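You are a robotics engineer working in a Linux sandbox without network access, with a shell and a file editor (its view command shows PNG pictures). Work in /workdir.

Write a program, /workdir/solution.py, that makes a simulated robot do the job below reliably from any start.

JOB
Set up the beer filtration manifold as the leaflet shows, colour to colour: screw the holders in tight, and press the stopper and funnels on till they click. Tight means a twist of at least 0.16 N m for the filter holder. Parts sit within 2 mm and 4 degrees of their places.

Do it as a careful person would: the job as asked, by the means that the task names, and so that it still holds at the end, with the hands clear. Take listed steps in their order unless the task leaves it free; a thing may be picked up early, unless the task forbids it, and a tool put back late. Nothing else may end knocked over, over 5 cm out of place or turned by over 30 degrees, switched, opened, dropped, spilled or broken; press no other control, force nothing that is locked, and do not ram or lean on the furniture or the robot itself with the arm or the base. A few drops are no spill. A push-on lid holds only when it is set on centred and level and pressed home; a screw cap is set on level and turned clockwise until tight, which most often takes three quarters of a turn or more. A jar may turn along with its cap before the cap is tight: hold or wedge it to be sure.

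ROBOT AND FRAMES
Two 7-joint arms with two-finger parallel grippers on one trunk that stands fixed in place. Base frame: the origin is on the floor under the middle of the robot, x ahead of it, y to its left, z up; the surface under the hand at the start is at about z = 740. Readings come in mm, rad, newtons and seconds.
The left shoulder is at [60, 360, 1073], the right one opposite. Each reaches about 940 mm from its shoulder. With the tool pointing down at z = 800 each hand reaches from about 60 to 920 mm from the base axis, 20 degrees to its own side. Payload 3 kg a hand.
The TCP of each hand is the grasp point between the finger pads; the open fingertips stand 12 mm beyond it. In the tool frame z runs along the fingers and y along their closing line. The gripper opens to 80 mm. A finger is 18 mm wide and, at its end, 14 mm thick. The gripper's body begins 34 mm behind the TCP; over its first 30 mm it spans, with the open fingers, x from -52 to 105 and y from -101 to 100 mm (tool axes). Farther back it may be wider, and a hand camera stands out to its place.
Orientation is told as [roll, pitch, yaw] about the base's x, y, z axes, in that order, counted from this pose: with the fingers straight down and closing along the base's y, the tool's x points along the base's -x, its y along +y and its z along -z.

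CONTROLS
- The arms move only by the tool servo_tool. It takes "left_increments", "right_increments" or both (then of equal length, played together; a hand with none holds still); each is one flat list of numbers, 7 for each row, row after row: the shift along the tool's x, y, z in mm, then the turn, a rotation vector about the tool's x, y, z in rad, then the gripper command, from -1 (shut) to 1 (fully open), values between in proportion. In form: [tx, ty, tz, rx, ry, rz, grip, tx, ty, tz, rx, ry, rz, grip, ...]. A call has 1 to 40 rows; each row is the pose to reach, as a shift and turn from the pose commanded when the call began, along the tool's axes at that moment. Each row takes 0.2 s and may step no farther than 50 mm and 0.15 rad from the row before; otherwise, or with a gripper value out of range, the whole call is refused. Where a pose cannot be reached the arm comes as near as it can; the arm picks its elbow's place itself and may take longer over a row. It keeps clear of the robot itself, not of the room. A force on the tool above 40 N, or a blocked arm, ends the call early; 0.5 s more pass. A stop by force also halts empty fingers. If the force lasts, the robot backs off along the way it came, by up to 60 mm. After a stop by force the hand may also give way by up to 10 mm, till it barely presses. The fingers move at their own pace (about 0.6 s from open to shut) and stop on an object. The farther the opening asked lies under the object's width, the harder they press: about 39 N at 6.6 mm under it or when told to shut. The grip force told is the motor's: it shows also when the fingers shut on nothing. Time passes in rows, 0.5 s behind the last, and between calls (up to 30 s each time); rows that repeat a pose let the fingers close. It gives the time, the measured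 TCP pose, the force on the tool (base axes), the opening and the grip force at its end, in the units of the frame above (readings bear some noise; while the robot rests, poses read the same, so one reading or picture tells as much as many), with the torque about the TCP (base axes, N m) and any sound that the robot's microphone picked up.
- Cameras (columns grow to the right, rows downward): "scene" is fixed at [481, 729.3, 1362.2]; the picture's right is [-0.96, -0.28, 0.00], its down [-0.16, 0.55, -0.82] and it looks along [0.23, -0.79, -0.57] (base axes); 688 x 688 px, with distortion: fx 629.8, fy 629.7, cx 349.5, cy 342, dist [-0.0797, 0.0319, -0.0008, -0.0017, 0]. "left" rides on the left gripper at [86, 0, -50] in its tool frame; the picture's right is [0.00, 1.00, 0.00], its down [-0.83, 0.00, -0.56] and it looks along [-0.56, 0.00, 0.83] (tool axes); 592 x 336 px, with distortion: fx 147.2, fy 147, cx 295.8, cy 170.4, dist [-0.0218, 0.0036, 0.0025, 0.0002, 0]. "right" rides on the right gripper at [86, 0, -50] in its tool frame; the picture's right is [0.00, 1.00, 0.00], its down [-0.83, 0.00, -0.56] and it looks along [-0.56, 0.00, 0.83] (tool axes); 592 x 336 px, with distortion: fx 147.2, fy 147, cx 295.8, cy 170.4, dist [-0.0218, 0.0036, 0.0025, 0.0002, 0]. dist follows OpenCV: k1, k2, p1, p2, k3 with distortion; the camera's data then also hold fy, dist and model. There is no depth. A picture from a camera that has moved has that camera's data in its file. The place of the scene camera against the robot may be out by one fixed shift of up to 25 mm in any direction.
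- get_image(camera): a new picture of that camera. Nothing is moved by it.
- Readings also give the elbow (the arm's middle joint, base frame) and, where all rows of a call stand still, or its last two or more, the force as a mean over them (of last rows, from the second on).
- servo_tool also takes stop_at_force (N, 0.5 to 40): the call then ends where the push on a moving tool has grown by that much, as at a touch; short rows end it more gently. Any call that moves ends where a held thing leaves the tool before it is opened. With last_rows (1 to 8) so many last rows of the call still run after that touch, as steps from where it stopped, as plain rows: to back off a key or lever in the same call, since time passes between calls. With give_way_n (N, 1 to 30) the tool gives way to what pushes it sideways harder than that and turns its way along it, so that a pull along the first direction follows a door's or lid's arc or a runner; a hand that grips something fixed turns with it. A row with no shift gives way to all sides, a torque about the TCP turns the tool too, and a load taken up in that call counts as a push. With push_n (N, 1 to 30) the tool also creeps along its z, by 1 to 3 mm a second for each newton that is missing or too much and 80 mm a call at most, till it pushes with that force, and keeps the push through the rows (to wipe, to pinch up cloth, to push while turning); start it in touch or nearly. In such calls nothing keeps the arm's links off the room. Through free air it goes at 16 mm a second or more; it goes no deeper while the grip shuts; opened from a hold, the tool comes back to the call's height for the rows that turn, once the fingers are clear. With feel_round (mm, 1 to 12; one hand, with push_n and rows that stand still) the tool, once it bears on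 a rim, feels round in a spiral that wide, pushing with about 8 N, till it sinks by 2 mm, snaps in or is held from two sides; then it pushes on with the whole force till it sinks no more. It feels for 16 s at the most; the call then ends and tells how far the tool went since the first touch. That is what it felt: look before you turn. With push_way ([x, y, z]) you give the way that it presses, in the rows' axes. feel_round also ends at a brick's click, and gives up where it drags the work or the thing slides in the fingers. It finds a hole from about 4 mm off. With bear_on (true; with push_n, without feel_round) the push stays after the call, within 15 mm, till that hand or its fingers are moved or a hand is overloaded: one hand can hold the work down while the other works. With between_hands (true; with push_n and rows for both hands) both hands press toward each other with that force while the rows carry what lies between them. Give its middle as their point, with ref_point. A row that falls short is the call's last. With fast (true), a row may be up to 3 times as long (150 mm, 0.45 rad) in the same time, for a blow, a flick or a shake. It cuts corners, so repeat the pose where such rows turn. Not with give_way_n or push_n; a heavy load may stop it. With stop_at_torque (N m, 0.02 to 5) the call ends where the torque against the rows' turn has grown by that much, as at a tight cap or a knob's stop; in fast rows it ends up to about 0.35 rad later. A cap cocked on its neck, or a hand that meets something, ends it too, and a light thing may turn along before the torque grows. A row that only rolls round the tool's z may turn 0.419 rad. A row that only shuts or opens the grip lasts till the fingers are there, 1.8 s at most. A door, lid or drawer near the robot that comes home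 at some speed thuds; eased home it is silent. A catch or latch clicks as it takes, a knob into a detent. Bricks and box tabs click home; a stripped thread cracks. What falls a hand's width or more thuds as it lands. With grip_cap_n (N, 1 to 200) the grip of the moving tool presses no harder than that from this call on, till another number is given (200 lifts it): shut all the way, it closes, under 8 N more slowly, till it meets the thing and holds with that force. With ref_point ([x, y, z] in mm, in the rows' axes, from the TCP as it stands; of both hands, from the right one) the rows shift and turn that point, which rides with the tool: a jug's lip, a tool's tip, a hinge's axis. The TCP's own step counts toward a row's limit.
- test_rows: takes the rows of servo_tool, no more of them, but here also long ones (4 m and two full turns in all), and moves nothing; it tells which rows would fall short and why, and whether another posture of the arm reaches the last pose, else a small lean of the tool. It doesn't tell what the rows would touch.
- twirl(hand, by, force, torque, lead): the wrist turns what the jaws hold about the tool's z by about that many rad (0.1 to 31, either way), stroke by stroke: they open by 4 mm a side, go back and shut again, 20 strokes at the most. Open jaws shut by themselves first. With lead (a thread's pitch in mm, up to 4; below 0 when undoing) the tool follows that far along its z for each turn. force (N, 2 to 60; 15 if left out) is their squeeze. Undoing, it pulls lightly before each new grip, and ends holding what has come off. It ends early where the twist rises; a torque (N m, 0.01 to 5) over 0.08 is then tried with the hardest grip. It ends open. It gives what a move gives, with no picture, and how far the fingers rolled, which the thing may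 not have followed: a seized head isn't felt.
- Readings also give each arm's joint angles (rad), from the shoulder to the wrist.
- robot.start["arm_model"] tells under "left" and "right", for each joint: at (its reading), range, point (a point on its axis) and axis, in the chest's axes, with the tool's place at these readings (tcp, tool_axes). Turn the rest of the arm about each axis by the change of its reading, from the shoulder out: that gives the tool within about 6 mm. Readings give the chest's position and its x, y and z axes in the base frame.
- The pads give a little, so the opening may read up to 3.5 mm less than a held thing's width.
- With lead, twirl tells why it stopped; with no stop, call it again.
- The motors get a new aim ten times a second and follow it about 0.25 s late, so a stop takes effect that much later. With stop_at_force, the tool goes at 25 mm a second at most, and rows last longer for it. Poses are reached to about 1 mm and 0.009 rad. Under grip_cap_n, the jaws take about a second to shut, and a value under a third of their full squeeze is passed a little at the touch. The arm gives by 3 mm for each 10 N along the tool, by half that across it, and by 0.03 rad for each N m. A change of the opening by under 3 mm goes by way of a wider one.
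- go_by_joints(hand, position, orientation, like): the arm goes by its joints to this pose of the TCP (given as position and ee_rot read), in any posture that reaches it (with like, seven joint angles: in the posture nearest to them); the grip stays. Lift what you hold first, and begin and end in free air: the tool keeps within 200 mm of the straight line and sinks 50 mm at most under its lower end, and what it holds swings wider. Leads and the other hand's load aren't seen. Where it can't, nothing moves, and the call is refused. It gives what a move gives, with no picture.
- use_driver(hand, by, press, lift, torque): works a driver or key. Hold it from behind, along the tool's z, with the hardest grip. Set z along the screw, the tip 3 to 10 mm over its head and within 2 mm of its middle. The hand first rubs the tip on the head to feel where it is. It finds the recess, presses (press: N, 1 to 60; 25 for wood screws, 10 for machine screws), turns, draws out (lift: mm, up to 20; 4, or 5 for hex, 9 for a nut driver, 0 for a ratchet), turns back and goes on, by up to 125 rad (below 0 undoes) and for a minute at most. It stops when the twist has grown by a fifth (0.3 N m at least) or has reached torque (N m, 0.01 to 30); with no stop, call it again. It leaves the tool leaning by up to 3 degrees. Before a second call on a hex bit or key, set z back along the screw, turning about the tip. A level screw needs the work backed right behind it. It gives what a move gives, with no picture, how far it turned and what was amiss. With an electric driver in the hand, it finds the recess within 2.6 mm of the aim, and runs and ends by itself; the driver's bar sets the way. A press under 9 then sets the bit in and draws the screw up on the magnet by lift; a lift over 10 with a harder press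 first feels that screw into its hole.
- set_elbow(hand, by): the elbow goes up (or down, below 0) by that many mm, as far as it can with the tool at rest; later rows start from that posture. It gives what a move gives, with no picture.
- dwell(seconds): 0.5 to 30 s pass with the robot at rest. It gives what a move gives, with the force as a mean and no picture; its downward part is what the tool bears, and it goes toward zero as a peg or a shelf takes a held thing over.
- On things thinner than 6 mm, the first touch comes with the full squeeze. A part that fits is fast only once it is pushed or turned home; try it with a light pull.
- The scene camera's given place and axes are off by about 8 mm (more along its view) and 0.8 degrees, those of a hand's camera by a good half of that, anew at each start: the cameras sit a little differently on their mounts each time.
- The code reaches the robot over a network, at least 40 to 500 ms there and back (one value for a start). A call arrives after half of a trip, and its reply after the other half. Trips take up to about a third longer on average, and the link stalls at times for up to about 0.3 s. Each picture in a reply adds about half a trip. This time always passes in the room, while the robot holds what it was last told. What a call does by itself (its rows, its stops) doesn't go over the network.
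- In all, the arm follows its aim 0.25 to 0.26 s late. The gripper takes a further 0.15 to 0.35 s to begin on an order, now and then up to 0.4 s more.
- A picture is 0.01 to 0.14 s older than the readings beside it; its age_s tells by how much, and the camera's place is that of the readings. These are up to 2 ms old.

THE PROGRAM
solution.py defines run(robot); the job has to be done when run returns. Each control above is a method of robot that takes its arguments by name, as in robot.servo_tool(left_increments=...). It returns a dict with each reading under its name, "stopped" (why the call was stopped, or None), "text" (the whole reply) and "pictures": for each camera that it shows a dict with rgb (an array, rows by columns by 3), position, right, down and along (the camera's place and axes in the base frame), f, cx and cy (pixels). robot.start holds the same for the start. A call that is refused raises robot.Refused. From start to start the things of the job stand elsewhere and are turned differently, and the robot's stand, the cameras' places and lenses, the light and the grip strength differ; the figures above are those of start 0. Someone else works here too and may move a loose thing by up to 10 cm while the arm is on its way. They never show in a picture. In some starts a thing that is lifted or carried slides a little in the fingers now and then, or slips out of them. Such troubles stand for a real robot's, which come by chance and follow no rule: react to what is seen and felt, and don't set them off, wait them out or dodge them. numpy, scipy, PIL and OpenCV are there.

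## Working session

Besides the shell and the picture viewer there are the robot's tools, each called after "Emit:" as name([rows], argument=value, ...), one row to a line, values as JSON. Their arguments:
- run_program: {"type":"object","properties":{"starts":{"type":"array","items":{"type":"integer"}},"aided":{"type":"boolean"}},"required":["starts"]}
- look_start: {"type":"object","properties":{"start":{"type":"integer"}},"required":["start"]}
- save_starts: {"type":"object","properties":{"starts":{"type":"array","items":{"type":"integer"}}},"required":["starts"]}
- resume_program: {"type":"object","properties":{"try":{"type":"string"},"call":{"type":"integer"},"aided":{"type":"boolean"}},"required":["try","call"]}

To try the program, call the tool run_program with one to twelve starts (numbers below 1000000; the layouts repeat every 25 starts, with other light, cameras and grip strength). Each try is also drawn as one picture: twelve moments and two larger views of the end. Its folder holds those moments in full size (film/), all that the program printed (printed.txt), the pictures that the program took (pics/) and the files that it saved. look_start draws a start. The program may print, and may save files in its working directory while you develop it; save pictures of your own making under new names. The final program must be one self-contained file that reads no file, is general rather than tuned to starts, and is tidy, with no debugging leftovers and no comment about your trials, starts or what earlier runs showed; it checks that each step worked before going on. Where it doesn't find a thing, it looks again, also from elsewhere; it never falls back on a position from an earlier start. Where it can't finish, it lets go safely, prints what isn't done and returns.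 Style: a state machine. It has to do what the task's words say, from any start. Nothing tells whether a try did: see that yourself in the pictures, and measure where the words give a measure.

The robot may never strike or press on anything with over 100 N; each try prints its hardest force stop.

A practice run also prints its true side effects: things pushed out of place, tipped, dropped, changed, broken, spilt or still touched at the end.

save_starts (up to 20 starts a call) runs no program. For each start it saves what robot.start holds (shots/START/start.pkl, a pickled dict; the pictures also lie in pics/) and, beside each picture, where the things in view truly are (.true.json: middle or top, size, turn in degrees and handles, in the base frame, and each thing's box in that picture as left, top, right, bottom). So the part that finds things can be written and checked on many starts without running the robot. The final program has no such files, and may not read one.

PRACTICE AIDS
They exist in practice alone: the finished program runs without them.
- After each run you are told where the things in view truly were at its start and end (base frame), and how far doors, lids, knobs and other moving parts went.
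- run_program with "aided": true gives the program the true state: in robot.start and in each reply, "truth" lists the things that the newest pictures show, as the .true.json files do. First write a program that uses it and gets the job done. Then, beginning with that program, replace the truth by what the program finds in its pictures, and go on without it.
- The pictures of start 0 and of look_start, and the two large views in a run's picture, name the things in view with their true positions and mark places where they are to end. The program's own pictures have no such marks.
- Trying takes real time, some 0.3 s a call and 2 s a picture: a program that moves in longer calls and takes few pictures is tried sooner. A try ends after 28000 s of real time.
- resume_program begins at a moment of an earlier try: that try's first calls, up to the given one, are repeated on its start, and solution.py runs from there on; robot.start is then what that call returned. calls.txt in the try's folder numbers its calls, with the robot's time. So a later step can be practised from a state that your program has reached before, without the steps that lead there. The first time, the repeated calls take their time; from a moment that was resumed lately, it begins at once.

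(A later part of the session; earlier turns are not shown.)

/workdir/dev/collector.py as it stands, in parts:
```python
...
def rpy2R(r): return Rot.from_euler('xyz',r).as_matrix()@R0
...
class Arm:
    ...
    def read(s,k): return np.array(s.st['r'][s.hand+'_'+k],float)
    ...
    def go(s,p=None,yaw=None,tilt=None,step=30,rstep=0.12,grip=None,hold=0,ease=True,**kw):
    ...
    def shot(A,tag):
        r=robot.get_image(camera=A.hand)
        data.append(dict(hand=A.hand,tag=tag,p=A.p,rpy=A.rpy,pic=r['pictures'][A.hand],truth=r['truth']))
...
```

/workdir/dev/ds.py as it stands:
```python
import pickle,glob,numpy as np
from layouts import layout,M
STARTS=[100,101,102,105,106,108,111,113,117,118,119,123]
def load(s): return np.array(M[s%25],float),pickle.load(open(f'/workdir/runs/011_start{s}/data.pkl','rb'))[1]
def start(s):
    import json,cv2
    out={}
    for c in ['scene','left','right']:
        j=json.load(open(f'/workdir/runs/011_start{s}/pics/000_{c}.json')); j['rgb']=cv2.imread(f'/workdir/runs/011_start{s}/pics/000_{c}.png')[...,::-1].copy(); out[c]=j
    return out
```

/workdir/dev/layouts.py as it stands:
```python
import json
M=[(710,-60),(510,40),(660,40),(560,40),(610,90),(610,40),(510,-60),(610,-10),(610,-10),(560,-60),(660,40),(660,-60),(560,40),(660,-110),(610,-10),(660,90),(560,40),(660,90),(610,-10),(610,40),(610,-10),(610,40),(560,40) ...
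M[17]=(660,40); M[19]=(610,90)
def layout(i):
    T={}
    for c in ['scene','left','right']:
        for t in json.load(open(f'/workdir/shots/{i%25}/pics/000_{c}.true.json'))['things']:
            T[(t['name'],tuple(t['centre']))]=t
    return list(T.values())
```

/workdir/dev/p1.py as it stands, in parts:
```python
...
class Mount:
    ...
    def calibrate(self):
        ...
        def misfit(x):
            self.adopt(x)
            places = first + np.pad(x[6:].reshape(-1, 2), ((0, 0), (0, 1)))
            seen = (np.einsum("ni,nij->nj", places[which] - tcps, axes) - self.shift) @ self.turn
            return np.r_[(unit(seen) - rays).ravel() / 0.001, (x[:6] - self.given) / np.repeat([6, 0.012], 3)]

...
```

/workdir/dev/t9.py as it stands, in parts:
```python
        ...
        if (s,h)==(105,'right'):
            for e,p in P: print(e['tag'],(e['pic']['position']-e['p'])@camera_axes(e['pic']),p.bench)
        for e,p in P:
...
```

```bash
cd /workdir; cut -c1-200 runs/008_start0/printed.txt | grep -v deviation | head -24; echo; cut -c1-170 runs/010_start0/printed.txt | grep -v deviation | sed -n 1,70p | awk 'NR%1==0' | cut -c1-150 | grep -v "^up\|^shut" | head -50
```

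```text
down t 10.5 p [716.1, 334.2, 789.6] rot [0.0, 0.0, 0.0] F [0.6, 0.1, 0.1] M [-0.01, 0.01, 0.01] w 65.8 ff 0.1 stop None []
shut t 12.5 p [716.0, 334.4, 789.5] rot [0.0, 0.0, 0.0] F [0.7, 0.8, 0.1] M [-0.04, 0.02, 0.05] w 45.3 ff 39.3 stop None ['left_mean force: [0.06, 0.24, 0.01]', 'right_mean force: [0.07, 0.12, 0.04]']
up t 14.8 p [717.3, 337.2, 901.2] rot [0.0, 0.002, 0.0] F [0.1, 0.7, -1.4] M [-0.05, -0.03, -0.02] w 45.3 ff 39.6 stop None []
in t 20.9 p [711.0, 34.0, 852.7] rot [0.0, 0.002, 0.0] F [-1.0, 0.6, -1.4] M [-0.01, 0.02, 0.01] w 45.3 ff 39.0 stop stopped in row 7 (left hand): the force on the tool changed by as much as was asked
   T {'name': 'filter holder', 'centre': [712.0, 34.0, 832.0], 'size': [46.0, 46.0, 46.0], 'yaw': -95.0, 'tilt': 0, 'foot_top_z': [809.0, 855.0]}
   T {'name': 'filter holder', 'centre': [709.0, 245.0, 769.0], 'size': [46.0, 46.0, 46.0], 'yaw': -95.0, 'tilt': 0, 'foot_top_z': [746.0, 792.0]}
twirl t 76.8 p [709.8, 34.8, 846.8] rot [-0.009, -0.002, -2.431] F [-0.8, 0.9, 0.0] M [0.01, 0.01, -0.02] w 68.5 ff 0.0 stop None ['left_mean force: [-0.06, -0.25, -0.12]', 'right_mean force: [0.04, -
   T {'name': 'filter holder', 'centre': [710.0, 35.0, 818.0], 'size': [46.0, 46.0, 46.0], 'yaw': 127.0, 'tilt': 0, 'foot_top_z': [795.0, 841.0]}
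   T {'name': 'filter holder', 'centre': [709.0, 245.0, 769.0], 'size': [46.0, 46.0, 46.0], 'yaw': -95.0, 'tilt': 0, 'foot_top_z': [746.0, 792.0]}
   T {'name': 'filter holder', 'centre': [710.0, 35.0, 818.0], 'size': [46.0, 46.0, 46.0], 'yaw': 127.0, 'tilt': 0, 'foot_top_z': [795.0, 841.0]}
   T {'name': 'filter holder', 'centre': [709.0, 245.0, 769.0], 'size': [46.0, 46.0, 46.0], 'yaw': -95.0, 'tilt': 0, 'foot_top_z': [746.0, 792.0]}
down t 92.2 p [708.4, 243.3, 789.4] rot [-0.002, -0.002, 0.002] F [0.2, 0.8, -0.4] M [0.01, 0.01, 0.05] w 65.4 ff 0.1 stop None []
shut t 94.2 p [708.7, 243.4, 789.7] rot [0.0, -0.002, 0.002] F [-1.6, 2.2, -0.4] M [0.07, 0.06, 0.0] w 45.5 ff 39.3 stop None ['left_mean force: [-0.5, 1.56, 0.4]', 'right_mean force: [0.2, 0.28, -0.1
up t 96.4 p [707.8, 241.7, 900.3] rot [-0.002, -0.002, 0.002] F [0.7, -0.2, -1.2] M [0.0, 0.03, 0.01] w 45.5 ff 39.1 stop None []
in t 103.0 p [708.9, -121.4, 887.6] rot [-0.004, -0.004, 0.002] F [-0.4, -0.1, -1.6] M [-0.01, 0.0, -0.01] w 45.5 ff 39.3 stop None ['left hand out of reach, approached as far as the arm can: row 6 (r
   T {'name': 'filter holder', 'centre': [710.0, 35.0, 818.0], 'size': [46.0, 46.0, 46.0], 'yaw': 127.0, 'tilt': 0, 'foot_top_z': [795.0, 841.0]}
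   T {'name': 'filter holder', 'centre': [709.0, -121.0, 867.0], 'size': [46.0, 46.0, 46.0], 'yaw': -95.0, 'tilt': 1, 'foot_top_z': [844.0, 890.0]}
push t 104.5 p [708.5, -122.0, 881.5] rot [-0.002, -0.002, 0.002] F [-0.5, 0.4, -1.1] M [-0.01, -0.04, 0.0] w 45.5 ff 38.8 stop None ['left_mean force: [-0.11, -0.34, -1.4]', 'right_mean force: [-0.11
turn t 105.8 p [709.0, -121.9, 873.7] rot [0.0, -0.004, -0.599] F [0.6, -0.8, -2.3] M [0.04, -0.03, 0.0] w 45.5 ff 38.5 stop None []
turn t 107.0 p [708.3, -122.2, 868.4] rot [0.003, -0.004, -1.206] F [0.8, -0.9, -1.3] M [0.0, -0.01, 0.01] w 45.5 ff 39.0 stop None []
turn t 108.2 p [709.4, -121.3, 861.9] rot [0.003, -0.003, -1.796] F [-0.3, -0.6, -1.5] M [-0.05, -0.01, 0.02] w 45.5 ff 39.0 stop None []
turn t 109.5 p [708.7, -122.0, 855.7] rot [0.004, 0.002, -2.402] F [-0.6, 0.9, -1.1] M [-0.02, 0.0, -0.03] w 45.5 ff 38.9 stop None []
   T {'name': 'filter holder', 'centre': [710.0, 35.0, 818.0], 'size': [46.0, 46.0, 46.0], 'yaw': 127.0, 'tilt': 0, 'foot_top_z': [795.0, 841.0]}
   T {'name': 'filter holder', 'centre': [709.0, -123.0, 835.0], 'size': [46.0, 46.0, 46.0], 'yaw': 127.0, 'tilt': 1, 'foot_top_z': [812.0, 859.0]}

start t 92.9 p [709.9, 35.2, 841.9] rot [-2.000e-03 -5.000e-03 -4.115e+00] F [0.0, -1.1, -0.3] M [0.01, -0.01, 0.02] w 69.5 ff 0.1 ['left_mean force: 
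[-0.023, 0.97, 0.674, 1.388, -0.656, 1.014, -3.328]
sintered disc down t 116.1 p [748.6, -333.8, 767.6] rot [0. 0. 0.] F [-0.2, 0.0, 0.1] M [0.0, 0.01, 0.0] w 50.3 ff 0.0 []
   T sintered disc [709.0, 36.0, 855.0] yaw -60.0 tilt 0 [851.0, 859.0]
in t 131.0 p [711.4, 35.8, 852.5] rot [-0.002  0.002  0.503] F [0.1, 0.5, 0.4] M [-0.02, -0.01, -0.02] w 33.7 ff 10.9 ['TOUCH17']
   T sintered disc [710.0, 35.0, 841.0] yaw -60.0 tilt 0 [837.0, 845.0]
open t 132.7 p [711.4, 35.8, 852.4] rot [-0.002  0.002  0.503] F [0.5, 0.5, -0.4] M [0.0, 0.02, 0.01] w 49.5 ff 0.1 ['right_mean force: [-0.02, -0.02,
   T sintered disc [710.0, 35.0, 841.0] yaw -60.0 tilt 0 [837.0, 845.0]
gasket ring down t 143.9 p [679.3, -336.5, 766.8] rot [0.002 0.003 0.   ] F [-0.5, 0.2, -0.4] M [0.01, -0.03, -0.01] w 59.6 ff 0.1 []
   T gasket ring [709.0, 36.0, 858.0] yaw -60.0 tilt 3 [854.0, 861.0]
in t 158.8 p [711.5, 35.8, 854.7] rot [-0.002  0.002  0.499] F [-0.4, -0.7, 0.6] M [0.02, 0.0, -0.02] w 44.7 ff 9.5 ['TOUCH16']
   T gasket ring [710.0, 35.0, 844.0] yaw -60.0 tilt 3 [840.0, 847.0]
open t 160.4 p [711.6, 35.6, 854.7] rot [-0.002  0.002  0.499] F [-0.1, 0.5, -0.1] M [0.0, -0.02, 0.0] w 59.6 ff 0.0 ['right_mean force: [-0.05, -0.19
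   T gasket ring [710.0, 35.0, 843.0] yaw -61.0 tilt 0 [840.0, 845.0]
down t 175.9 p [600.5, 114.8, 814.3] rot [-0.002  0.002  0.   ] F [0.1, 0.0, -0.4] M [0.0, -0.04, -0.01] w 79.7 ff 0.0 []
in t 187.0 p [709.6, 34.3, 918.4] rot [ 0.003 -0.004  0.004] F [0.5, 0.3, -0.2] M [0.03, -0.01, 0.01] w 51.8 ff 39.4 ['TOUCH7']
   T filter funnel [708.0, 34.0, 883.0] yaw 15.0 tilt 0 [844.0, 922.0]
press t 188.2 p [709.3, 34.1, 918.0] rot [ 0.003 -0.004  0.004] F [2.1, 0.0, 3.1] M [0.0, -0.2, -0.02] w 51.8 ff 38.5 []
press t 189.0 p [710.0, 34.3, 917.3] rot [ 0.005 -0.004  0.004] F [0.7, 0.4, 5.5] M [0.1, -0.15, 0.0] w 51.8 ff 39.1 []
press t 189.9 p [709.9, 34.3, 917.3] rot [ 0.005 -0.004  0.004] F [0.3, 1.0, 4.4] M [0.09, -0.2, 0.01] w 51.8 ff 39.3 []
press t 190.7 p [709.8, 34.3, 913.1] rot [0.005 0.    0.005] F [1.8, 1.4, -0.1] M [0.08, -0.12, -0.01] w 51.8 ff 39.0 []
press t 191.6 p [710.0, 34.3, 913.0] rot [0.003 0.    0.004] F [0.3, 1.7, 2.1] M [0.1, -0.07, -0.02] w 51.8 ff 39.0 []
press t 192.4 p [710.5, 34.0, 912.4] rot [ 0.009 -0.004  0.005] F [0.9, 1.9, 5.4] M [0.3, -0.12, 0.03] w 51.8 ff 38.7 []
press t 193.3 p [710.4, 34.1, 908.9] rot [ 0.007 -0.002  0.003] F [2.6, 2.2, 1.5] M [0.17, -0.14, -0.03] w 51.8 ff 38.7 []
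press t 194.1 p [710.3, 34.4, 908.9] rot [ 0.005 -0.003  0.003] F [2.0, 1.8, 1.3] M [0.08, -0.21, -0.01] w 51.8 ff 38.9 []
press t 195.0 p [711.1, 34.7, 907.7] rot [0.005 0.002 0.005] F [3.1, 2.2, 2.8] M [0.05, 0.01, -0.02] w 51.8 ff 38.6 ['heard: snap']
   T sintered disc [709.0, 35.0, 841.0] yaw -60.0 tilt 0 [837.0, 845.0]
   T gasket ring [709.0, 34.0, 843.0] yaw -61.0 tilt 0 [840.0, 845.0]
   T filter funnel [710.0, 35.0, 872.0] yaw 15.0 tilt 0 [833.0, 911.0]
   T filter funnel [710.0, 35.0, 872.0] yaw 15.0 tilt 0 [833.0, 911.0]
down t 205.4 p [517.9, -5.6, 767.8] rot [-0.003  0.    -0.002] F [0.0, 0.1, 1.1] M [-0.04, 0.01, -0.01] w 34.9 ff 0.1 []
in t 216.9 p [709.2, 34.2, 931.4] rot [-0.003  0.002  0.   ] F [0.1, -0.4, 0.5] M [0.0, -0.04, 0.0] w 12.9 ff 40.0 ['TOUCH12']
   T funnel lid [711.0, 34.0, 917.0] yaw 151.0 tilt 0 [904.0, 929.0]
press t 218.0 p [709.2, 34.1, 931.4] rot [-0.003  0.002  0.   ] F [-0.3, -0.3, 3.1] M [0.03, 0.01, 0.01] w 12.9 ff 38.5 []
press t 218.8 p [709.2, 34.1, 931.4] rot [-0.002  0.002  0.   ] F [-1.0, 0.1, 5.7] M [0.02, 0.05, 0.01] w 12.9 ff 39.3 []
press t 219.7 p [709.3, 34.0, 931.4] rot [-0.002  0.002  0.   ] F [-6.5, 4.1, 7.8] M [0.06, 0.1, 0.04] w 12.9 ff 38.9 []
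press t 220.5 p [709.4, 34.1, 931.4] rot [-0.002  0.002  0.   ] F [-6.8, 2.1, 10.6] M [0.09, 0.1, 0.02] w 12.9 ff 38.9 []
   T funnel lid [710.0, 34.0, 917.0] yaw 151.0 tilt 0 [904.0, 929.0]
   T filter funnel [710.0, 35.0, 872.0] yaw 15.0 tilt 0 [833.0, 911.0]
```

```bash
mkdir -p /workdir/src; cd /workdir/src; cat > a_model.py <<'E'
"""Sets up the beer filtration manifold as its leaflet shows.

The order is: holders, stopper, sintered discs, gaskets, funnels, lids. Lengths are in mm and
angles in rad, in the robot's base frame. Every part is round and is told by the middle of its top.
"""
from collections import namedtuple
from functools import cached_property
from itertools import product

import cv2
import numpy as np
from scipy.optimize import least_squares
from scipy.spatial.transform import Rotation

# ---------------------------------------------------------------------------- the things

BENCH = 740.0
PORT_TOP = BENCH + 72
PORT_PITCH = 95.0
UP = np.array([0.0, 0.0, 1.0])

# A circle round a thing's axis, z above its top. Its arc is in degrees from the side that faces
# the camera. A Look shows a colour there ("own": the thing's colour code); across an Edge the
# channel falls outward by about that step.
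Look = namedtuple("Look", "r z arc colour")
Edge = namedtuple("Edge", "r z arc channel step")
ROUND, NEAR, FAR = (0, 180), (0, 70), (110, 180)

# rest and home: the top's height over the bench before and after fitting. width and depth: what the
# fingers take hold of, and how far under the top their tips go. squeeze and press are forces in N.
Kind = namedtuple("Kind", "name radius height rest home width depth squeeze press looks edges")

PORT_LOOKS = [Look(18.5, -11, (0, 50), "own"), Look(15.3, 0, ROUND, "grey"), Look(6, -3, ROUND, "dim")]
PORT_EDGES = [Edge(12.5, -2.6, ROUND, "light", -0.25)]

HOLDER = Kind("holder", 23, 46, 52, 100, 46, 15, 200, 6,
              [Look(23, -19, (0, 50), "own"), Look(19, 0, ROUND, "grey"), Look(10, -2, ROUND, "grey")],
              [Edge(3.6, -3.1, ROUND, "light", -0.25), Edge(18.4, -1.4, FAR, "light", -0.3)])
STOPPER = Kind("stopper", 16, 30, 30, 88, 32, 12, 200, 22,
               [Look(11, 0, ROUND, "black"), Look(16, -9, NEAR, "black"), Look(23, -3, (70, 180), "bench")],
               [Edge(15.7, -0.9, (80, 180), "light", -0.25), Edge(11.2, -29.3, (0, 55), "light", -0.2)])
DISC = Kind("disc", 17.5, 7.5, 20.5, 104.6, 35, 4.2, 14, 4,
            [Look(12, -1, ROUND, "mottled"), Look(5, -1, ROUND, "mottled"), Look(27, -8, (20, 160), "plain")],
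            [Edge(17.6, -1.1, (95, 180), "light", -0.25), Edge(17.8, -6.8, (0, 85), "light", -0.25)])
GASKET = Kind("gasket", 22.5, 5, 18, 105, 45, 3.7, 14, 4,
              [Look(20.3, -2, ROUND, "orange"), Look(9, -2, ROUND, "uncoloured")],
              [Edge(22.3, -0.1, (95, 180), "warm", 0.35), Edge(22.5, -3.5, (0, 85), "warm", 0.35),
               Edge(18.4, -4, (95, 180), "warm", -0.3), Edge(18, -0.8, (0, 85), "warm", -0.35)])
FUNNEL = Kind("funnel", 28, 78, 78, 171, 53, 17, 200, 22,
              [Look(28, -69, NEAR, "own"), Look(26.5, -35, NEAR, "grey"), Look(23, -1, ROUND, "grey"),
               Look(36, -78, NEAR, "uncoloured")],
              [Edge(27, -0.9, ROUND, "light", 0.17), Edge(24.2, -1, ROUND, "light", -0.15)])
LID = Kind("lid", 28, 25, 25, 189, 13.5, 11, 200, 10,
           [Look(23, -14.5, ROUND, "white"), Look(13, -14.5, ROUND, "white"), Look(35, -16, ROUND, "bench")],
           [Edge(27.8, -14.6, (95, 180), "light", 0.3), Edge(28.1, -16.6, (0, 85), "light", 0.3)])

STEPS = [(HOLDER, "blue"), (HOLDER, "red"), (STOPPER, "black"), (DISC, "blue"), (DISC, "red"),
         (GASKET, "blue"), (GASKET, "red"), (FUNNEL, "blue"), (FUNNEL, "red"), (LID, "blue"), (LID, "red")]
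COLOUR_CODED = (HOLDER, FUNNEL)


class Part:
    """A loose part. top is None while its place isn't known; port is set once it is fitted."""

    def __init__(self, kind, colour=None):
        self.kind, self.colour = kind, colour
        self.top = self.port = None

    def __str__(self):
        return f"{self.colour} {self.kind.name}" if self.colour else self.kind.name

    def suits(self, kind, colour):
        return self.kind is kind and self.colour in (None, colour)


# ---------------------------------------------------------------------------- geometry

def unit(v):
    return v / np.maximum(np.linalg.norm(v, axis=-1, keepdims=True), 1e-9)


def soft(x):
    """A soft step from 0 at x = -1 to 1 at x = 1."""
    return np.clip(0.5 + 0.5 * x, 0, 1)


def lattice(*axes):
    return np.stack(np.meshgrid(*axes, indexing="ij"), -1).reshape(-1, len(axes)).astype(float)


def spokes(angles):
    """Level unit vectors at these headings."""
    return np.stack([np.cos(angles), np.sin(angles), np.zeros_like(angles)], -1)


def heading(v):
    return np.arctan2(v[..., 1], v[..., 0])


def arc_angles(arc, count):
    half = np.radians(arc[0] + (np.arange(count) + 0.5) * (arc[1] - arc[0]) / count)
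    return np.r_[-half, half]


def tool_axes(yaw, tilt, roll=0.0):
    return Rotation.from_euler("xyz", [roll, tilt, yaw]).as_matrix() * [-1, 1, -1]


def gaps(points, posts):
    """How far each point is from the nearest of the posts: upright cylinders (x, y, radius, top)."""
    low, high = points.min(0), points.max(0)
    margin = posts[:, 2:3] + 30
    near = ((posts[:, :2] > low[:2] - margin) & (posts[:, :2] < high[:2] + margin)).all(1)
    posts = posts[near & (posts[:, 3] > low[2] - 30)]
    beside = np.hypot(points[:, :1] - posts[:, 0], points[:, 1:2] - posts[:, 1]) - posts[:, 2]
    return np.maximum(beside, points[:, 2:] - posts[:, 3]).min(1, initial=30.0)


def finger_outline(width, side):
    """The corners of one finger's pad and of its link, in the tool frame."""
    inner = side * width / 2
    pad = lattice((-9, 9), (inner, inner + side * 14), (12, -7))
    return pad, np.vstack([pad[1::2], lattice((-11, 11), (inner + side * 18, inner + side * 38), (-34,))])


def hand_outline(width):
    """Points on the underside of the gripper, its camera and the wrist, in the tool frame."""
    across = np.linspace(-102, 102, 18)
    pieces = [lattice((-21, 0, 21), across, (-34,)), lattice((-25, 25), across, (-62,)),
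              lattice((-30, 30), across, (-95,)), lattice((-52, -40), (-16, 0, 16), (-47, -82)),
              lattice((72, 90, 110), (-14, 14), (-44, -84)), lattice((40, 55), (-7, 7), (-70,)),
              48 * spokes(np.linspace(0, 2 * np.pi, 16)) - 108 * UP, lattice((-25, 25), (65, 88), (-108,))]
    for side in (-1, 1):
        pad, link = finger_outline(width, side)
        pieces += [pad, (pad[:4] + pad[4:]) / 2, (link[:4] + link[4:]) / 2]
    return np.vstack(pieces)


def grip_offset(kind, tilt):
    """Where the top of an upright part lies in the frame of the tool that holds it at this tilt."""
    up = tool_axes(0, tilt)[2]
    tip = np.array([-np.clip(17 * up[0], -5, 5), 0, 12])
    return tip + up * (kind.depth - (9 - abs(tip[0])) * abs(up[0]))


E
cat > b_sight.py <<'E'
# ---------------------------------------------------------------------------- seeing

def camera_axes(shot):
    u, _, v = np.linalg.svd(np.column_stack([shot["right"], shot["down"], shot["along"]]))
    return u @ v


class Mount:
    """Where a hand's camera really sits: its shift from the TCP and its turn, in its given axes."""

    def __init__(self, shot, tcp):
        self.given = np.r_[(shot["position"] - tcp) @ camera_axes(shot), 0, 0, 0]
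        self.adopt(self.given)

    def adopt(self, values):
        self.shift, self.turn = values[:3], Rotation.from_rotvec(values[3:6]).as_matrix()

    def calibrate(self, sightings):
        """Makes the sightings (picture, name, point) of fixed marks agree; gives each mark's x and y."""
        pictures, names, points = zip(*sightings)
        rays = np.array([unit((point - pic.origin) @ pic.axes) for pic, point in zip(pictures, points)])
        tcps, axes = np.array([pic.tcp for pic in pictures]), np.array([pic.given_axes for pic in pictures])
        marks = list(dict.fromkeys(names))
        which = [marks.index(name) for name in names]
        first = np.array([points[names.index(mark)] for mark in marks])

        def misfit(x):
            self.adopt(x)
            places = first + np.pad(x[6:].reshape(-1, 2), ((0, 0), (0, 1)))
            seen = (np.einsum("ni,nij->nj", places[which] - tcps, axes) - self.shift) @ self.turn
            return np.r_[(unit(seen) - rays).ravel() / 0.001, (x[:6] - self.given) / np.repeat([6, 0.008], 3)]

        best = least_squares(misfit, np.r_[self.given, np.zeros(2 * len(marks))], loss="soft_l1", x_scale="jac").x
        self.adopt(best)
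        return dict(zip(marks, first[:, :2] + best[6:].reshape(-1, 2)))


class Picture:
    """A hand camera's picture. Its colours are told against the green of the bench."""

    def __init__(self, shot, mount, tcp, tool, width):
        self.shot, self.mount, self.given_axes = shot, mount, camera_axes(shot)
        self.tcp, self.tool, self.width = tcp, tool, width

    @property
    def origin(self):
        return self.tcp + self.given_axes @ self.mount.shift

    @property
    def axes(self):
        return self.given_axes @ self.mount.turn

    @cached_property
    def maps(self):
        rgb = cv2.GaussianBlur(self.shot["rgb"].astype(np.float32), (0, 0), 0.6)
        log = np.log(rgb + 6)
        tone = np.dstack([log[..., 0] - log[..., 1], log[..., 2] - log[..., 1], log.mean(2)])
        bench = np.median(tone[(tone[..., 0] < -0.06) & (tone[..., 1] < 0.03) & (tone[..., 2] > 3.4)], axis=0)
        red, blue, light = np.moveaxis(tone - bench, 2, 0)
        greyness, tint = 0.87 * red + 0.49 * blue, np.hypot(red - 0.16, blue - 0.09)
        uncoloured = soft((0.33 - tint) / 0.06)
        black = uncoloured * soft((-0.75 - light) / 0.15)
        grey = soft((0.22 - tint) / 0.05) * soft((greyness - 0.085) / 0.03) * (1 - black)
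        shade = cv2.dilate(light, np.ones((15, 15))) - light
        mottled = np.maximum(grey, black) * soft((shade - 0.25) / 0.1)
        return {"light": rgb.mean(2) / np.exp(bench[2]), "warm": (rgb[..., 0] - rgb[..., 2]) / np.exp(bench[2]),
                "bench": soft((0.085 - greyness) / 0.03) * soft((0.16 - np.hypot(red, blue)) / 0.04) * (1 - black),
                "grey": grey, "white": grey * soft((light + 0.1) / 0.12), "black": black,
                "dim": soft((shade - 0.3) / 0.1), "uncoloured": uncoloured,
                "mottled": mottled, "plain": uncoloured * (1 - mottled),
                "red": soft((red - 0.55) / 0.15) * soft((blue + 0.2) / 0.1), "blue": soft((blue - red - 0.45) / 0.2),
                "orange": soft((-0.2 - blue) / 0.15) * soft((red - 0.3) / 0.1)}

    def project(self, points):
        q = (points - self.origin) @ self.axes
        depth = np.maximum(q[..., 2], 0.3 * np.hypot(q[..., 0], q[..., 1]) + 1e-6)
        x, y = q[..., 0] / depth, q[..., 1] / depth
        k1, k2, p1, p2, k3 = self.shot["dist"]
        r2 = x * x + y * y
        gain = 1 + r2 * (k1 + r2 * (k2 + r2 * k3))
        x, y = x * gain + 2 * p1 * x * y + p2 * (r2 + 2 * x * x), y * gain + p1 * (r2 + 2 * y * y) + 2 * p2 * x * y
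        return np.stack([self.shot["f"] * x + self.shot["cx"], self.shot["fy"] * y + self.shot["cy"]], -1)

    def veil(self, posts=()):
        """An image that is NaN where the hand or one of the posts shows, and 0 elsewhere."""
        hand = [lattice((-21, 21), (-104, 104), (-34, -48)), *finger_outline(self.width, 1), *finger_outline(self.width, -1)]
        outlines = [self.project(self.tcp + piece @ self.tool.T) for piece in hand]
        if len(posts):
            circle = spokes(np.linspace(0, 2 * np.pi, 14, endpoint=False))
            tops = posts[:, None, [0, 1, 3]] + posts[:, None, 2:3] * circle
            feet = tops * [1, 1, 0] + BENCH * UP
            outlines += list(self.project(np.hstack([tops, feet])))
        covered = np.zeros(self.shot["rgb"].shape[:2], np.uint8)
        for outline in outlines:
            cv2.fillConvexPoly(covered, cv2.convexHull(outline.round().astype(np.int32)), 1)
        return np.where(cv2.dilate(covered, np.ones((3, 3))), np.float32("nan"), np.float32(0))

    def sample(self, image, points):
        """The image's values at these points (rows of points), NaN outside it."""
        pixels = self.project(points).astype(np.float32).reshape(-1, points.shape[-2], 2)
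        values = [cv2.remap(image, pixels[k:k + 30000], None, cv2.INTER_LINEAR, borderValue=np.nan)
                  for k in range(0, len(pixels), 30000)]
        return np.vstack(values).reshape(points.shape[:-1])

    def likeness(self, looks, colour, tops, veil):
        """How much a thing with these looks seems to stand at each of the tops, and how well it would show."""
        sight = self.origin - tops
        weight = np.minimum(1, (250 / np.linalg.norm(sight, axis=1)) ** 2)
        if looks[0].colour == "own":
            weight *= np.hypot(sight[:, 0], sight[:, 1]) > looks[0].r + 0.25 * sight[:, 2]
        score = 1.0 * (weight > 0.15)
        weight *= score
        for look in looks:
            live = np.flatnonzero(score > 0.1)
            if not len(live):
                break
            points = tops[live, None] + look.z * UP + look.r * spokes(heading(sight[live, None]) + arc_angles(look.arc, 6))
            values = self.sample(self.maps[colour if look.colour == "own" else look.colour] + veil, points)
            shown = np.isfinite(values).sum(1)
            score[live] *= np.minimum(1, np.nansum(values, 1) / np.maximum(shown, 1) / 0.85)
            weight[live] *= np.sqrt(shown / values.shape[1])
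        return score, weight

    def fit(self, edges, top, reach, posts=()):
        """Shifts an upright thing from top, by up to reach, onto its edges. Gives the top and the share that agrees."""
        top = np.array(top, float)
        veil = self.veil(posts)
        images = [self.maps[edge.channel] + veil for edge in edges]
        span = max(0.7, 0.9 * np.linalg.norm(self.origin - top) / self.shot["f"])
        normals = [spokes(heading(self.origin - top) + arc_angles(edge.arc, (edge.arc[1] - edge.arc[0]) // 5))
                   for edge in edges]

        def contrast(shift, outward):
            steps = []
            for edge, normal, image in zip(edges, normals, images):
                points = top + shift + edge.z * UP + (edge.r + outward) * normal
                steps.append((self.sample(image, points - span * normal) - self.sample(image, points + span * normal))
                             / edge.step)
            return np.concatenate(steps, -1)

        shifts = lattice(*2 * [np.arange(-reach, reach + 0.1, 0.8)], (0,))
        top += shifts[np.nansum(np.tanh(contrast(shifts[:, None], 0)), 1).argmax()]
        design = np.vstack(normals) + UP
        outward = np.linspace(-1.6, 1.6, 17) * span
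        for _ in range(2):
            profile = contrast(0, outward[:, None, None])
            shown = np.isfinite(profile).all(0)
            profile = np.where(shown, profile, 0)
            peak = np.maximum(profile - 0.7 * profile.max(0), 0) + 1e-9
            offset = outward @ peak / peak.sum(0)
            trust = np.clip(profile.max(0), 0, 1) * (abs(outward[profile.argmax(0)]) < outward[-1])
            change = np.zeros(3)
            for _ in range(6):
                weight = trust / (1 + ((offset - design @ change) / (0.5 * span)) ** 2)
                change = np.linalg.solve(design.T @ (design * weight[:, None]) + np.diag([0.1, 0.1, 4]),
                                         design.T @ (weight * offset))
            top[:2] += change[:2]
        return top, weight.sum() / max(shown.sum(), 0.6 * len(shown))


def locate(pictures, looks, colour, z, area, posts=(), slack=0):
    """The likeliest tops at height z within the area (x0, x1, y0, y1), as (score, top), the best first."""
    cell = 4
    xs, ys = np.arange(*area[:2], cell), np.arange(*area[2:], cell)
    tops = lattice(xs, ys, (z,))
    total, weights = np.zeros((2, len(xs), len(ys)))
    for pic in pictures:
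        score, weight = (a.reshape(total.shape) for a in pic.likeness(looks, colour, tops, pic.veil(posts)))
        total += weight * cv2.dilate(score, np.ones((2 * (slack // cell) + 1,) * 2))
        weights += weight
    total = cv2.GaussianBlur(total / (weights + 0.15), (0, 0), 0.6 + slack / 8).ravel()
    found = []
    while len(found) < 6 and total.max() > 0.12:
        top = tops[total.argmax()]
        found.append((total.max(), top.copy()))
        total[np.linalg.norm(tops - top, axis=1) < 36] = 0
    return found


class Bench:
    """What is known to stand on the bench."""

    AREA = (220, 960, -680, 680)

    def __init__(self):
        self.ports = {}
        self.parts = [Part(kind, colour if kind in COLOUR_CODED else None) for kind, colour in STEPS]
        self.stands = self.leaflet = np.zeros((0, 4))

    @property
    def along(self):
        return unit(self.ports["blue"] - self.ports["red"])

    @property
    def back(self):
        """The level direction across the manifold, away from the robot."""
        across = np.array([self.along[1], -self.along[0]])
        return across * np.sign(across[0])

    def home(self, kind, colour):
        return np.r_[self.ports[colour], BENCH + kind.home]

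    def manifold(self):
        rows = [(s, 0, 17, 50) for s in np.linspace(-114, 114, 20)]
        rows += [(s, 0, 19, PORT_TOP - BENCH) for s in (-PORT_PITCH, 0, PORT_PITCH)]
        rows += [(s, t, 10, 60) for s in (-122, 122) for t in (-14, 0, 14)]
        rows += [(s, t, 13, 6) for s in (-110, 110) for t in (-40, -25, 25, 40)]
        rows += [(s, 0, 8, 42) for s in (-156, -146, -136, 134)]
        s, t, radius, height = np.array(rows, float).T
        return np.column_stack([self.ports["black"] + np.outer(s, self.along) + np.outer(t, self.back), radius, BENCH + height])

    def things(self, without=None):
        """The manifold and the parts as posts."""
        parts = [(*part.top[:2], part.kind.radius, part.top[2]) for part in self.parts
                 if part.top is not None and part is not without]
        return np.vstack([self.manifold(), *parts])

    def posts(self, without=None):
        """All that the hand has to keep clear of."""
        return np.vstack([self.things(without), self.stands, self.leaflet])

    def find_ports(self, pictures):
        """Looks for a red and a blue port at the manifold's length from each other."""
        reds, blues = (locate(pictures, PORT_LOOKS, colour, PORT_TOP, self.AREA, slack=8) for colour in ("red", "blue"))
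        pairs = [(a * b, red, blue) for (a, red), (b, blue) in product(reds, blues)
                 if abs(np.linalg.norm(red - blue) - 2 * PORT_PITCH) < 20]
        if pairs:
            _, red, blue = max(pairs, key=lambda pair: pair[0])
            middle, step = (red + blue)[:2] / 2, PORT_PITCH * unit(blue - red)[:2]
            self.ports = {"red": middle - step, "black": middle, "blue": middle + step}
        return bool(pairs)

    def calibrate(self, pictures):
        """Fits one hand's camera mount and the places of the ports to close pictures of them."""
        for reach, count in [(16, 1), (12, 2), (8, 3), (8, len(pictures)), (2, len(pictures))]:
            sightings = []
            for pic, (colour, place) in product(pictures[:count], self.ports.items()):
                top, share = pic.fit(PORT_EDGES, np.r_[place, PORT_TOP], reach)
                sight = unit(pic.origin - top)
                if share > 0.55 and sight[2] > 0.55:
                    sightings.append((pic, colour, top + PORT_EDGES[0].z * UP))
            if sightings:
                self.ports.update(pictures[0].mount.calibrate(sightings))
        pitches = [np.linalg.norm(self.ports[colour] - self.ports["black"]) for colour in ("red", "blue")]
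        return len(sightings) >= 10 and np.allclose(pitches, PORT_PITCH, atol=1)

    def find_part(self, part, pictures, area=None):
        """Sets the top of a part that stands in these pictures; tells whether it does."""
        middle, kind = self.ports["black"][1], part.kind
        area = area or (*self.AREA[:2], middle - 580, middle + 580)
        others = self.things(without=part)
        if kind in (STOPPER, LID):
            others = np.vstack([others, self.stands])
        for score, top in locate(pictures, kind.looks, part.colour, BENCH + kind.rest, area, others):
            self.scores.append((str(part), round(float(score), 2), top[:2]))
            if score > 0.3 and gaps(top[None] * [1, 1, 0], self.things(without=part))[0] > kind.radius - 12:
                part.top = top
                stand = {HOLDER: (43, 24), GASKET: (52, 8), DISC: (52, 8)}.get(kind)
                if stand:
                    self.stands = np.vstack([self.stands, (*top[:2], stand[0], BENCH + stand[1])])
                return True
        return False

    def find_leaflet(self, pictures):
        """Models the wide pale patch behind the manifold as a slope that rises from its front edge."""
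        cell = 12
        behind, beside = np.arange(40, 440, cell), np.arange(-480, 480, cell)
        places = self.ports["black"] + lattice(behind, beside) @ np.array([self.back, self.along])
        points = np.column_stack([places, np.full(len(places), BENCH)]).reshape(len(behind), -1, 3)
        bench, pale = np.zeros((2, *points.shape[:2]))
        for pic in pictures:
            veil = pic.veil(np.vstack([self.things(), self.stands]))
            bench += np.nan_to_num(pic.sample(pic.maps["bench"] + veil, points))
            pale += np.nan_to_num(pic.sample(pic.maps["grey"] + veil, points))
        patch = cv2.morphologyEx(np.uint8(pale > 2 * bench + 0.5), cv2.MORPH_OPEN, np.ones((5, 9)))
        rise = np.cumsum(np.maximum.accumulate(patch, axis=0), axis=0).ravel() * cell * 1.45
        posts = np.column_stack([places, np.full(len(places), 0.75 * cell), BENCH + rise])
        self.leaflet = posts[(rise > 0) & (rise < 300)]


E
cd ../dev; cat > u1.py <<'E'
import sys,time,pickle
from ds import *; from lib1 import rpy2R
src=open('/workdir/src/a_model.py').read()+open('/workdir/src/b_sight.py').read()
exec(compile(src,'src','exec'))
np.set_printoptions(precision=2,suppress=True,linewidth=200)
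NM={'filter holder':'holder','filter funnel':'funnel','funnel lid':'lid','rubber stopper':'stopper','sintered disc':'disc','gasket ring':'gasket'}
def setup(s):
    m,d=load(s); mounts={h:Mount(*[(e['pic'],e['p']) for e in d if e['hand']==h][0]) for h in('left','right')}
    for e in d: e['P']=Picture(e['pic'],mounts[e['hand']],e['p'],rpy2R(e['rpy']),80)
    return m,d
if __name__=='__main__':
  for s in map(int,sys.argv[1:]) if sys.argv[1:] else STARTS:
    t0=time.time(); m,d=setup(s); B=Bench(); B.scores=[]
    ok=B.find_ports([e['P'] for e in d if e['tag'] in('S1','S2')]); t1=time.time()
    print(s,'ports',ok,B.ports['black']-m if ok else '',end=' ')
    if not ok: continue
    for h in('left','right'):
        ok=B.calibrate([e['P'] for e in d if e['tag']=='C' and e['hand']==h]); print(ok,np.array([B.ports[c]-m-[0,k*95] for c,k in[('red',-1),('black',0),('blue',1)]]).ravel(),end=' ')
    t2=time.time(); pics=[e['P'] for e in d if e['tag'] in('S1','S2','S3','C')]
    out=[]
    for k in (HOLDER,FUNNEL,GASKET,DISC,STOPPER,LID):
        for p in B.parts:
            if p.kind is k:
                n=len(B.scores); ok=B.find_part(p,pics)
                T=np.array([t['centre'][:2] for t in layout(s) if NM.get(t['name'])==k.name])
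                out.append(f"{k.name[:4]} {B.scores[-1][1]}/{np.linalg.norm(T-p.top[:2],axis=1).min():.0f}" if ok else f'MISSING {p} {B.scores[n:n+2]}')
    t3=time.time(); B.find_leaflet(pics)
    print(f't {t1-t0:.1f} {t2-t1:.1f} {t3-t2:.1f} {time.time()-t3:.1f}\n    ',*out,'leaf',len(B.leaflet))
E
python3 u1.py
```

```text
100 ports True [0. 2.] True [ 0.56 -0.77  0.1   0.14 -0.23  0.02] True [-0.6   0.52 -0.22 -0.01 -0.07 -0.4 ] Traceback (most recent call last):
  File "/workdir/dev/u1.py", line 24, in <module>
    n=len(B.scores); ok=B.find_part(p,pics)
                        ~~~~~~~~~~~^^^^^^^^
  File "src", line 403, in find_part
TypeError: unhashable type: 'list'
```

```bash
cd /workdir/src; python3 - <<'E'
s=open('b_sight.py').read()
s=s.replace('''                stand = {HOLDER: (43, 24), GASKET: (52, 8), DISC: (52, 8)}.get(kind)
                if stand:
                    self.stands = np.vstack([self.stands, (*top[:2], stand[0], BENCH + stand[1])])
''','''                if kind.name in STANDS:
                    self.stands = np.vstack([self.stands, (*top[:2], *STANDS[kind.name])])
''')
open('b_sight.py','w').write(s)
s=open('a_model.py').read()
s=s.replace('''COLOUR_CODED = (HOLDER, FUNNEL)
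''','''COLOUR_CODED = (HOLDER, FUNNEL)
# The socket block and the drying board, as a radius and a top round each part that they bear.
STANDS = {"holder": (43, BENCH + 24), "disc": (52, BENCH + 8), "gasket": (52, BENCH + 8)}
''')
open('a_model.py','w').write(s)
E
cd ../dev; python3 u1.py
```

```text
100 ports True [0. 2.] True [ 0.56 -0.77  0.1   0.14 -0.23  0.02] True [-0.6   0.52 -0.22 -0.01 -0.07 -0.4 ] t 1.1 2.2 23.0 0.1
     hold 0.61/131 hold 0.86/3 funn 0.67/3 funn 0.74/1 gask 0.61/2 gask 0.6/3 disc 0.87/284 disc 0.55/207 MISSING stopper [] lid 0.98/1 lid 0.95/2 leaf 1063
101 ports True [-2. -6.] True [-0.01 -0.42 -0.06  0.1  -0.17  0.12] True [ 0.31 -0.26 -0.    0.02 -0.35  0.61] t 1.1 2.0 20.3 0.1
     hold 0.68/4 hold 0.69/2 funn 0.78/1 funn 0.41/2 gask 0.63/2 gask 0.57/1 disc 0.62/119 disc 0.61/361 MISSING stopper [] lid 0.91/1 lid 0.81/5 leaf 801
102 ports True [4. 0.] True [ 0.07 -0.57  0.03  0.08 -0.21 -0.11] True [-0.46  0.55 -0.13 -0.08 -0.   -0.28] t 1.4 3.0 27.8 0.1
     hold 0.56/4 hold 0.75/1 funn 0.71/1 funn 0.58/62 gask 0.71/2 gask 0.67/2 disc 0.71/13 disc 0.67/498 MISSING stopper [] lid 0.97/2 lid 0.88/2 leaf 755
105 ports True [2. 2.] True [-0.05 -0.79 -0.08  0.08 -0.07  0.36] True [-0.32  0.02 -0.19 -0.07  0.05  0.51] t 1.3 3.1 27.5 0.1
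     hold 0.67/2 hold 0.68/1 MISSING blue funnel [('blue funnel', 0.2, array([568.  ,  27.93])), ('blue funnel', 0.13, array([592.  ,  -8.07]))] funn 0.81/1 gask 0.77/1 gask 0.73/2 disc 0.92/532 disc 0.64/202 MISSING stopper [('stopper', 0.14, array([488.  , 615.93]))] lid 0.93/1 lid 0.93/1 leaf 659
106 ports True [-2. -4.] True [ 0.44 -0.1   0.08  0.35 -0.17  0.28] True [-0.2  -0.02 -0.31  0.02 -0.27  0.44] t 0.9 2.4 21.8 0.1
     hold 0.89/1 hold 0.89/1 funn 0.85/1 funn 0.78/2 gask 0.72/1 gask 0.71/2 disc 0.6/4 disc 0.59/3 stop 0.68/2 lid 0.98/1 lid 0.87/0 leaf 834
108 ports True [-4. -2.] True [-0.04 -0.5  -0.05  0.13 -0.24 -0.03] True [-0.16  0.22 -0.1  -0.2  -0.07 -0.14] t 1.0 2.0 23.3 0.1
     hold 0.68/1 hold 0.84/2 funn 0.33/4 funn 0.82/4 gask 0.65/1 gask 0.63/2 disc 0.64/22 disc 0.62/294 stop 0.82/1 lid 0.97/2 lid 0.92/2 leaf 804
111 ports True [-4.  4.] True [ 0.3  -0.11 -0.18  0.22 -0.41 -0.05] True [ 0.17 -0.03 -0.12 -0.08 -0.36  0.57] t 1.1 2.8 24.4 0.1
     hold 0.63/1 hold 0.79/3 funn 0.62/2 funn 0.41/3 gask 0.73/1 gask 0.65/2 disc 0.67/197 disc 0.62/209 stop 0.4/2 lid 0.97/1 lid 0.9/1 leaf 621
113 ports True [-2. -2.] False [-0.08 -1.14 -0.07  0.34  0.29  0.66] True [-0.28  0.32 -0.11  0.03 -0.11  0.27] t 1.0 1.9 22.5 0.1
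     hold 0.81/2 hold 0.86/3 funn 0.78/2 funn 0.33/2 gask 0.64/2 gask 0.49/1 disc 0.61/308 disc 0.6/326 stop 0.63/0 lid 0.97/3 lid 0.85/4 leaf 667
117 ports True [-2. -6.] True [-0.57  0.78 -0.49  0.72 -0.19 -0.26] True [-0.33  0.46 -0.25  0.42  0.27 -0.33] t 0.9 2.3 28.0 0.1
     hold 0.81/3 hold 0.65/1 funn 0.62/2 funn 0.68/2 gask 0.58/1 MISSING gasket [('gasket', 0.28, array([ 504.  , -215.58]))] disc 0.94/461 disc 0.6/254 MISSING stopper [('stopper', 0.12, array([520.  , 616.42]))] lid 0.97/2 lid 0.96/2 leaf 811
118 ports True [-4.  0.] True [ 0.11 -0.66 -0.15  0.33 -0.16  0.4 ] True [-0.44  0.19 -0.   -0.21  0.42  0.13] t 1.6 3.1 33.7 0.1
     hold 0.58/2 hold 0.71/1 funn 0.56/2 funn 0.85/2 gask 0.67/3 gask 0.56/3 disc 0.7/483 disc 0.64/347 MISSING stopper [] lid 0.96/2 lid 0.94/2 leaf 642
119 ports True [-4. 14.] True [-0.34  0.32 -0.26 -0.51 -0.05  0.45] False [-0.02  0.13 -0.48 -0.12 -0.85  1.41] t 1.6 3.4 32.4 0.1
     hold 0.47/6 hold 0.74/3 funn 0.37/1 funn 0.58/1 gask 0.62/3 gask 0.58/1 disc 0.64/688 disc 0.63/18 MISSING stopper [('stopper', 0.24, array([572.  ,  73.88])), ('stopper', 0.19, array([488.  , 665.88]))] lid 0.96/2 lid 0.95/2 leaf 814
123 ports True [ 0. -2.] False [ 0.41 -0.98  0.03  0.07 -0.1   0.45] True [ 0.09  0.04 -0.1  -0.33 -0.15  0.13] t 1.5 3.2 31.3 0.1
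     hold 0.83/3 hold 0.82/1 funn 0.65/1 funn 0.81/2 gask 0.68/2 gask 0.65/1 disc 0.8/626 disc 0.65/23 MISSING stopper [] lid 0.93/2 lid 0.9/5 leaf 829
```

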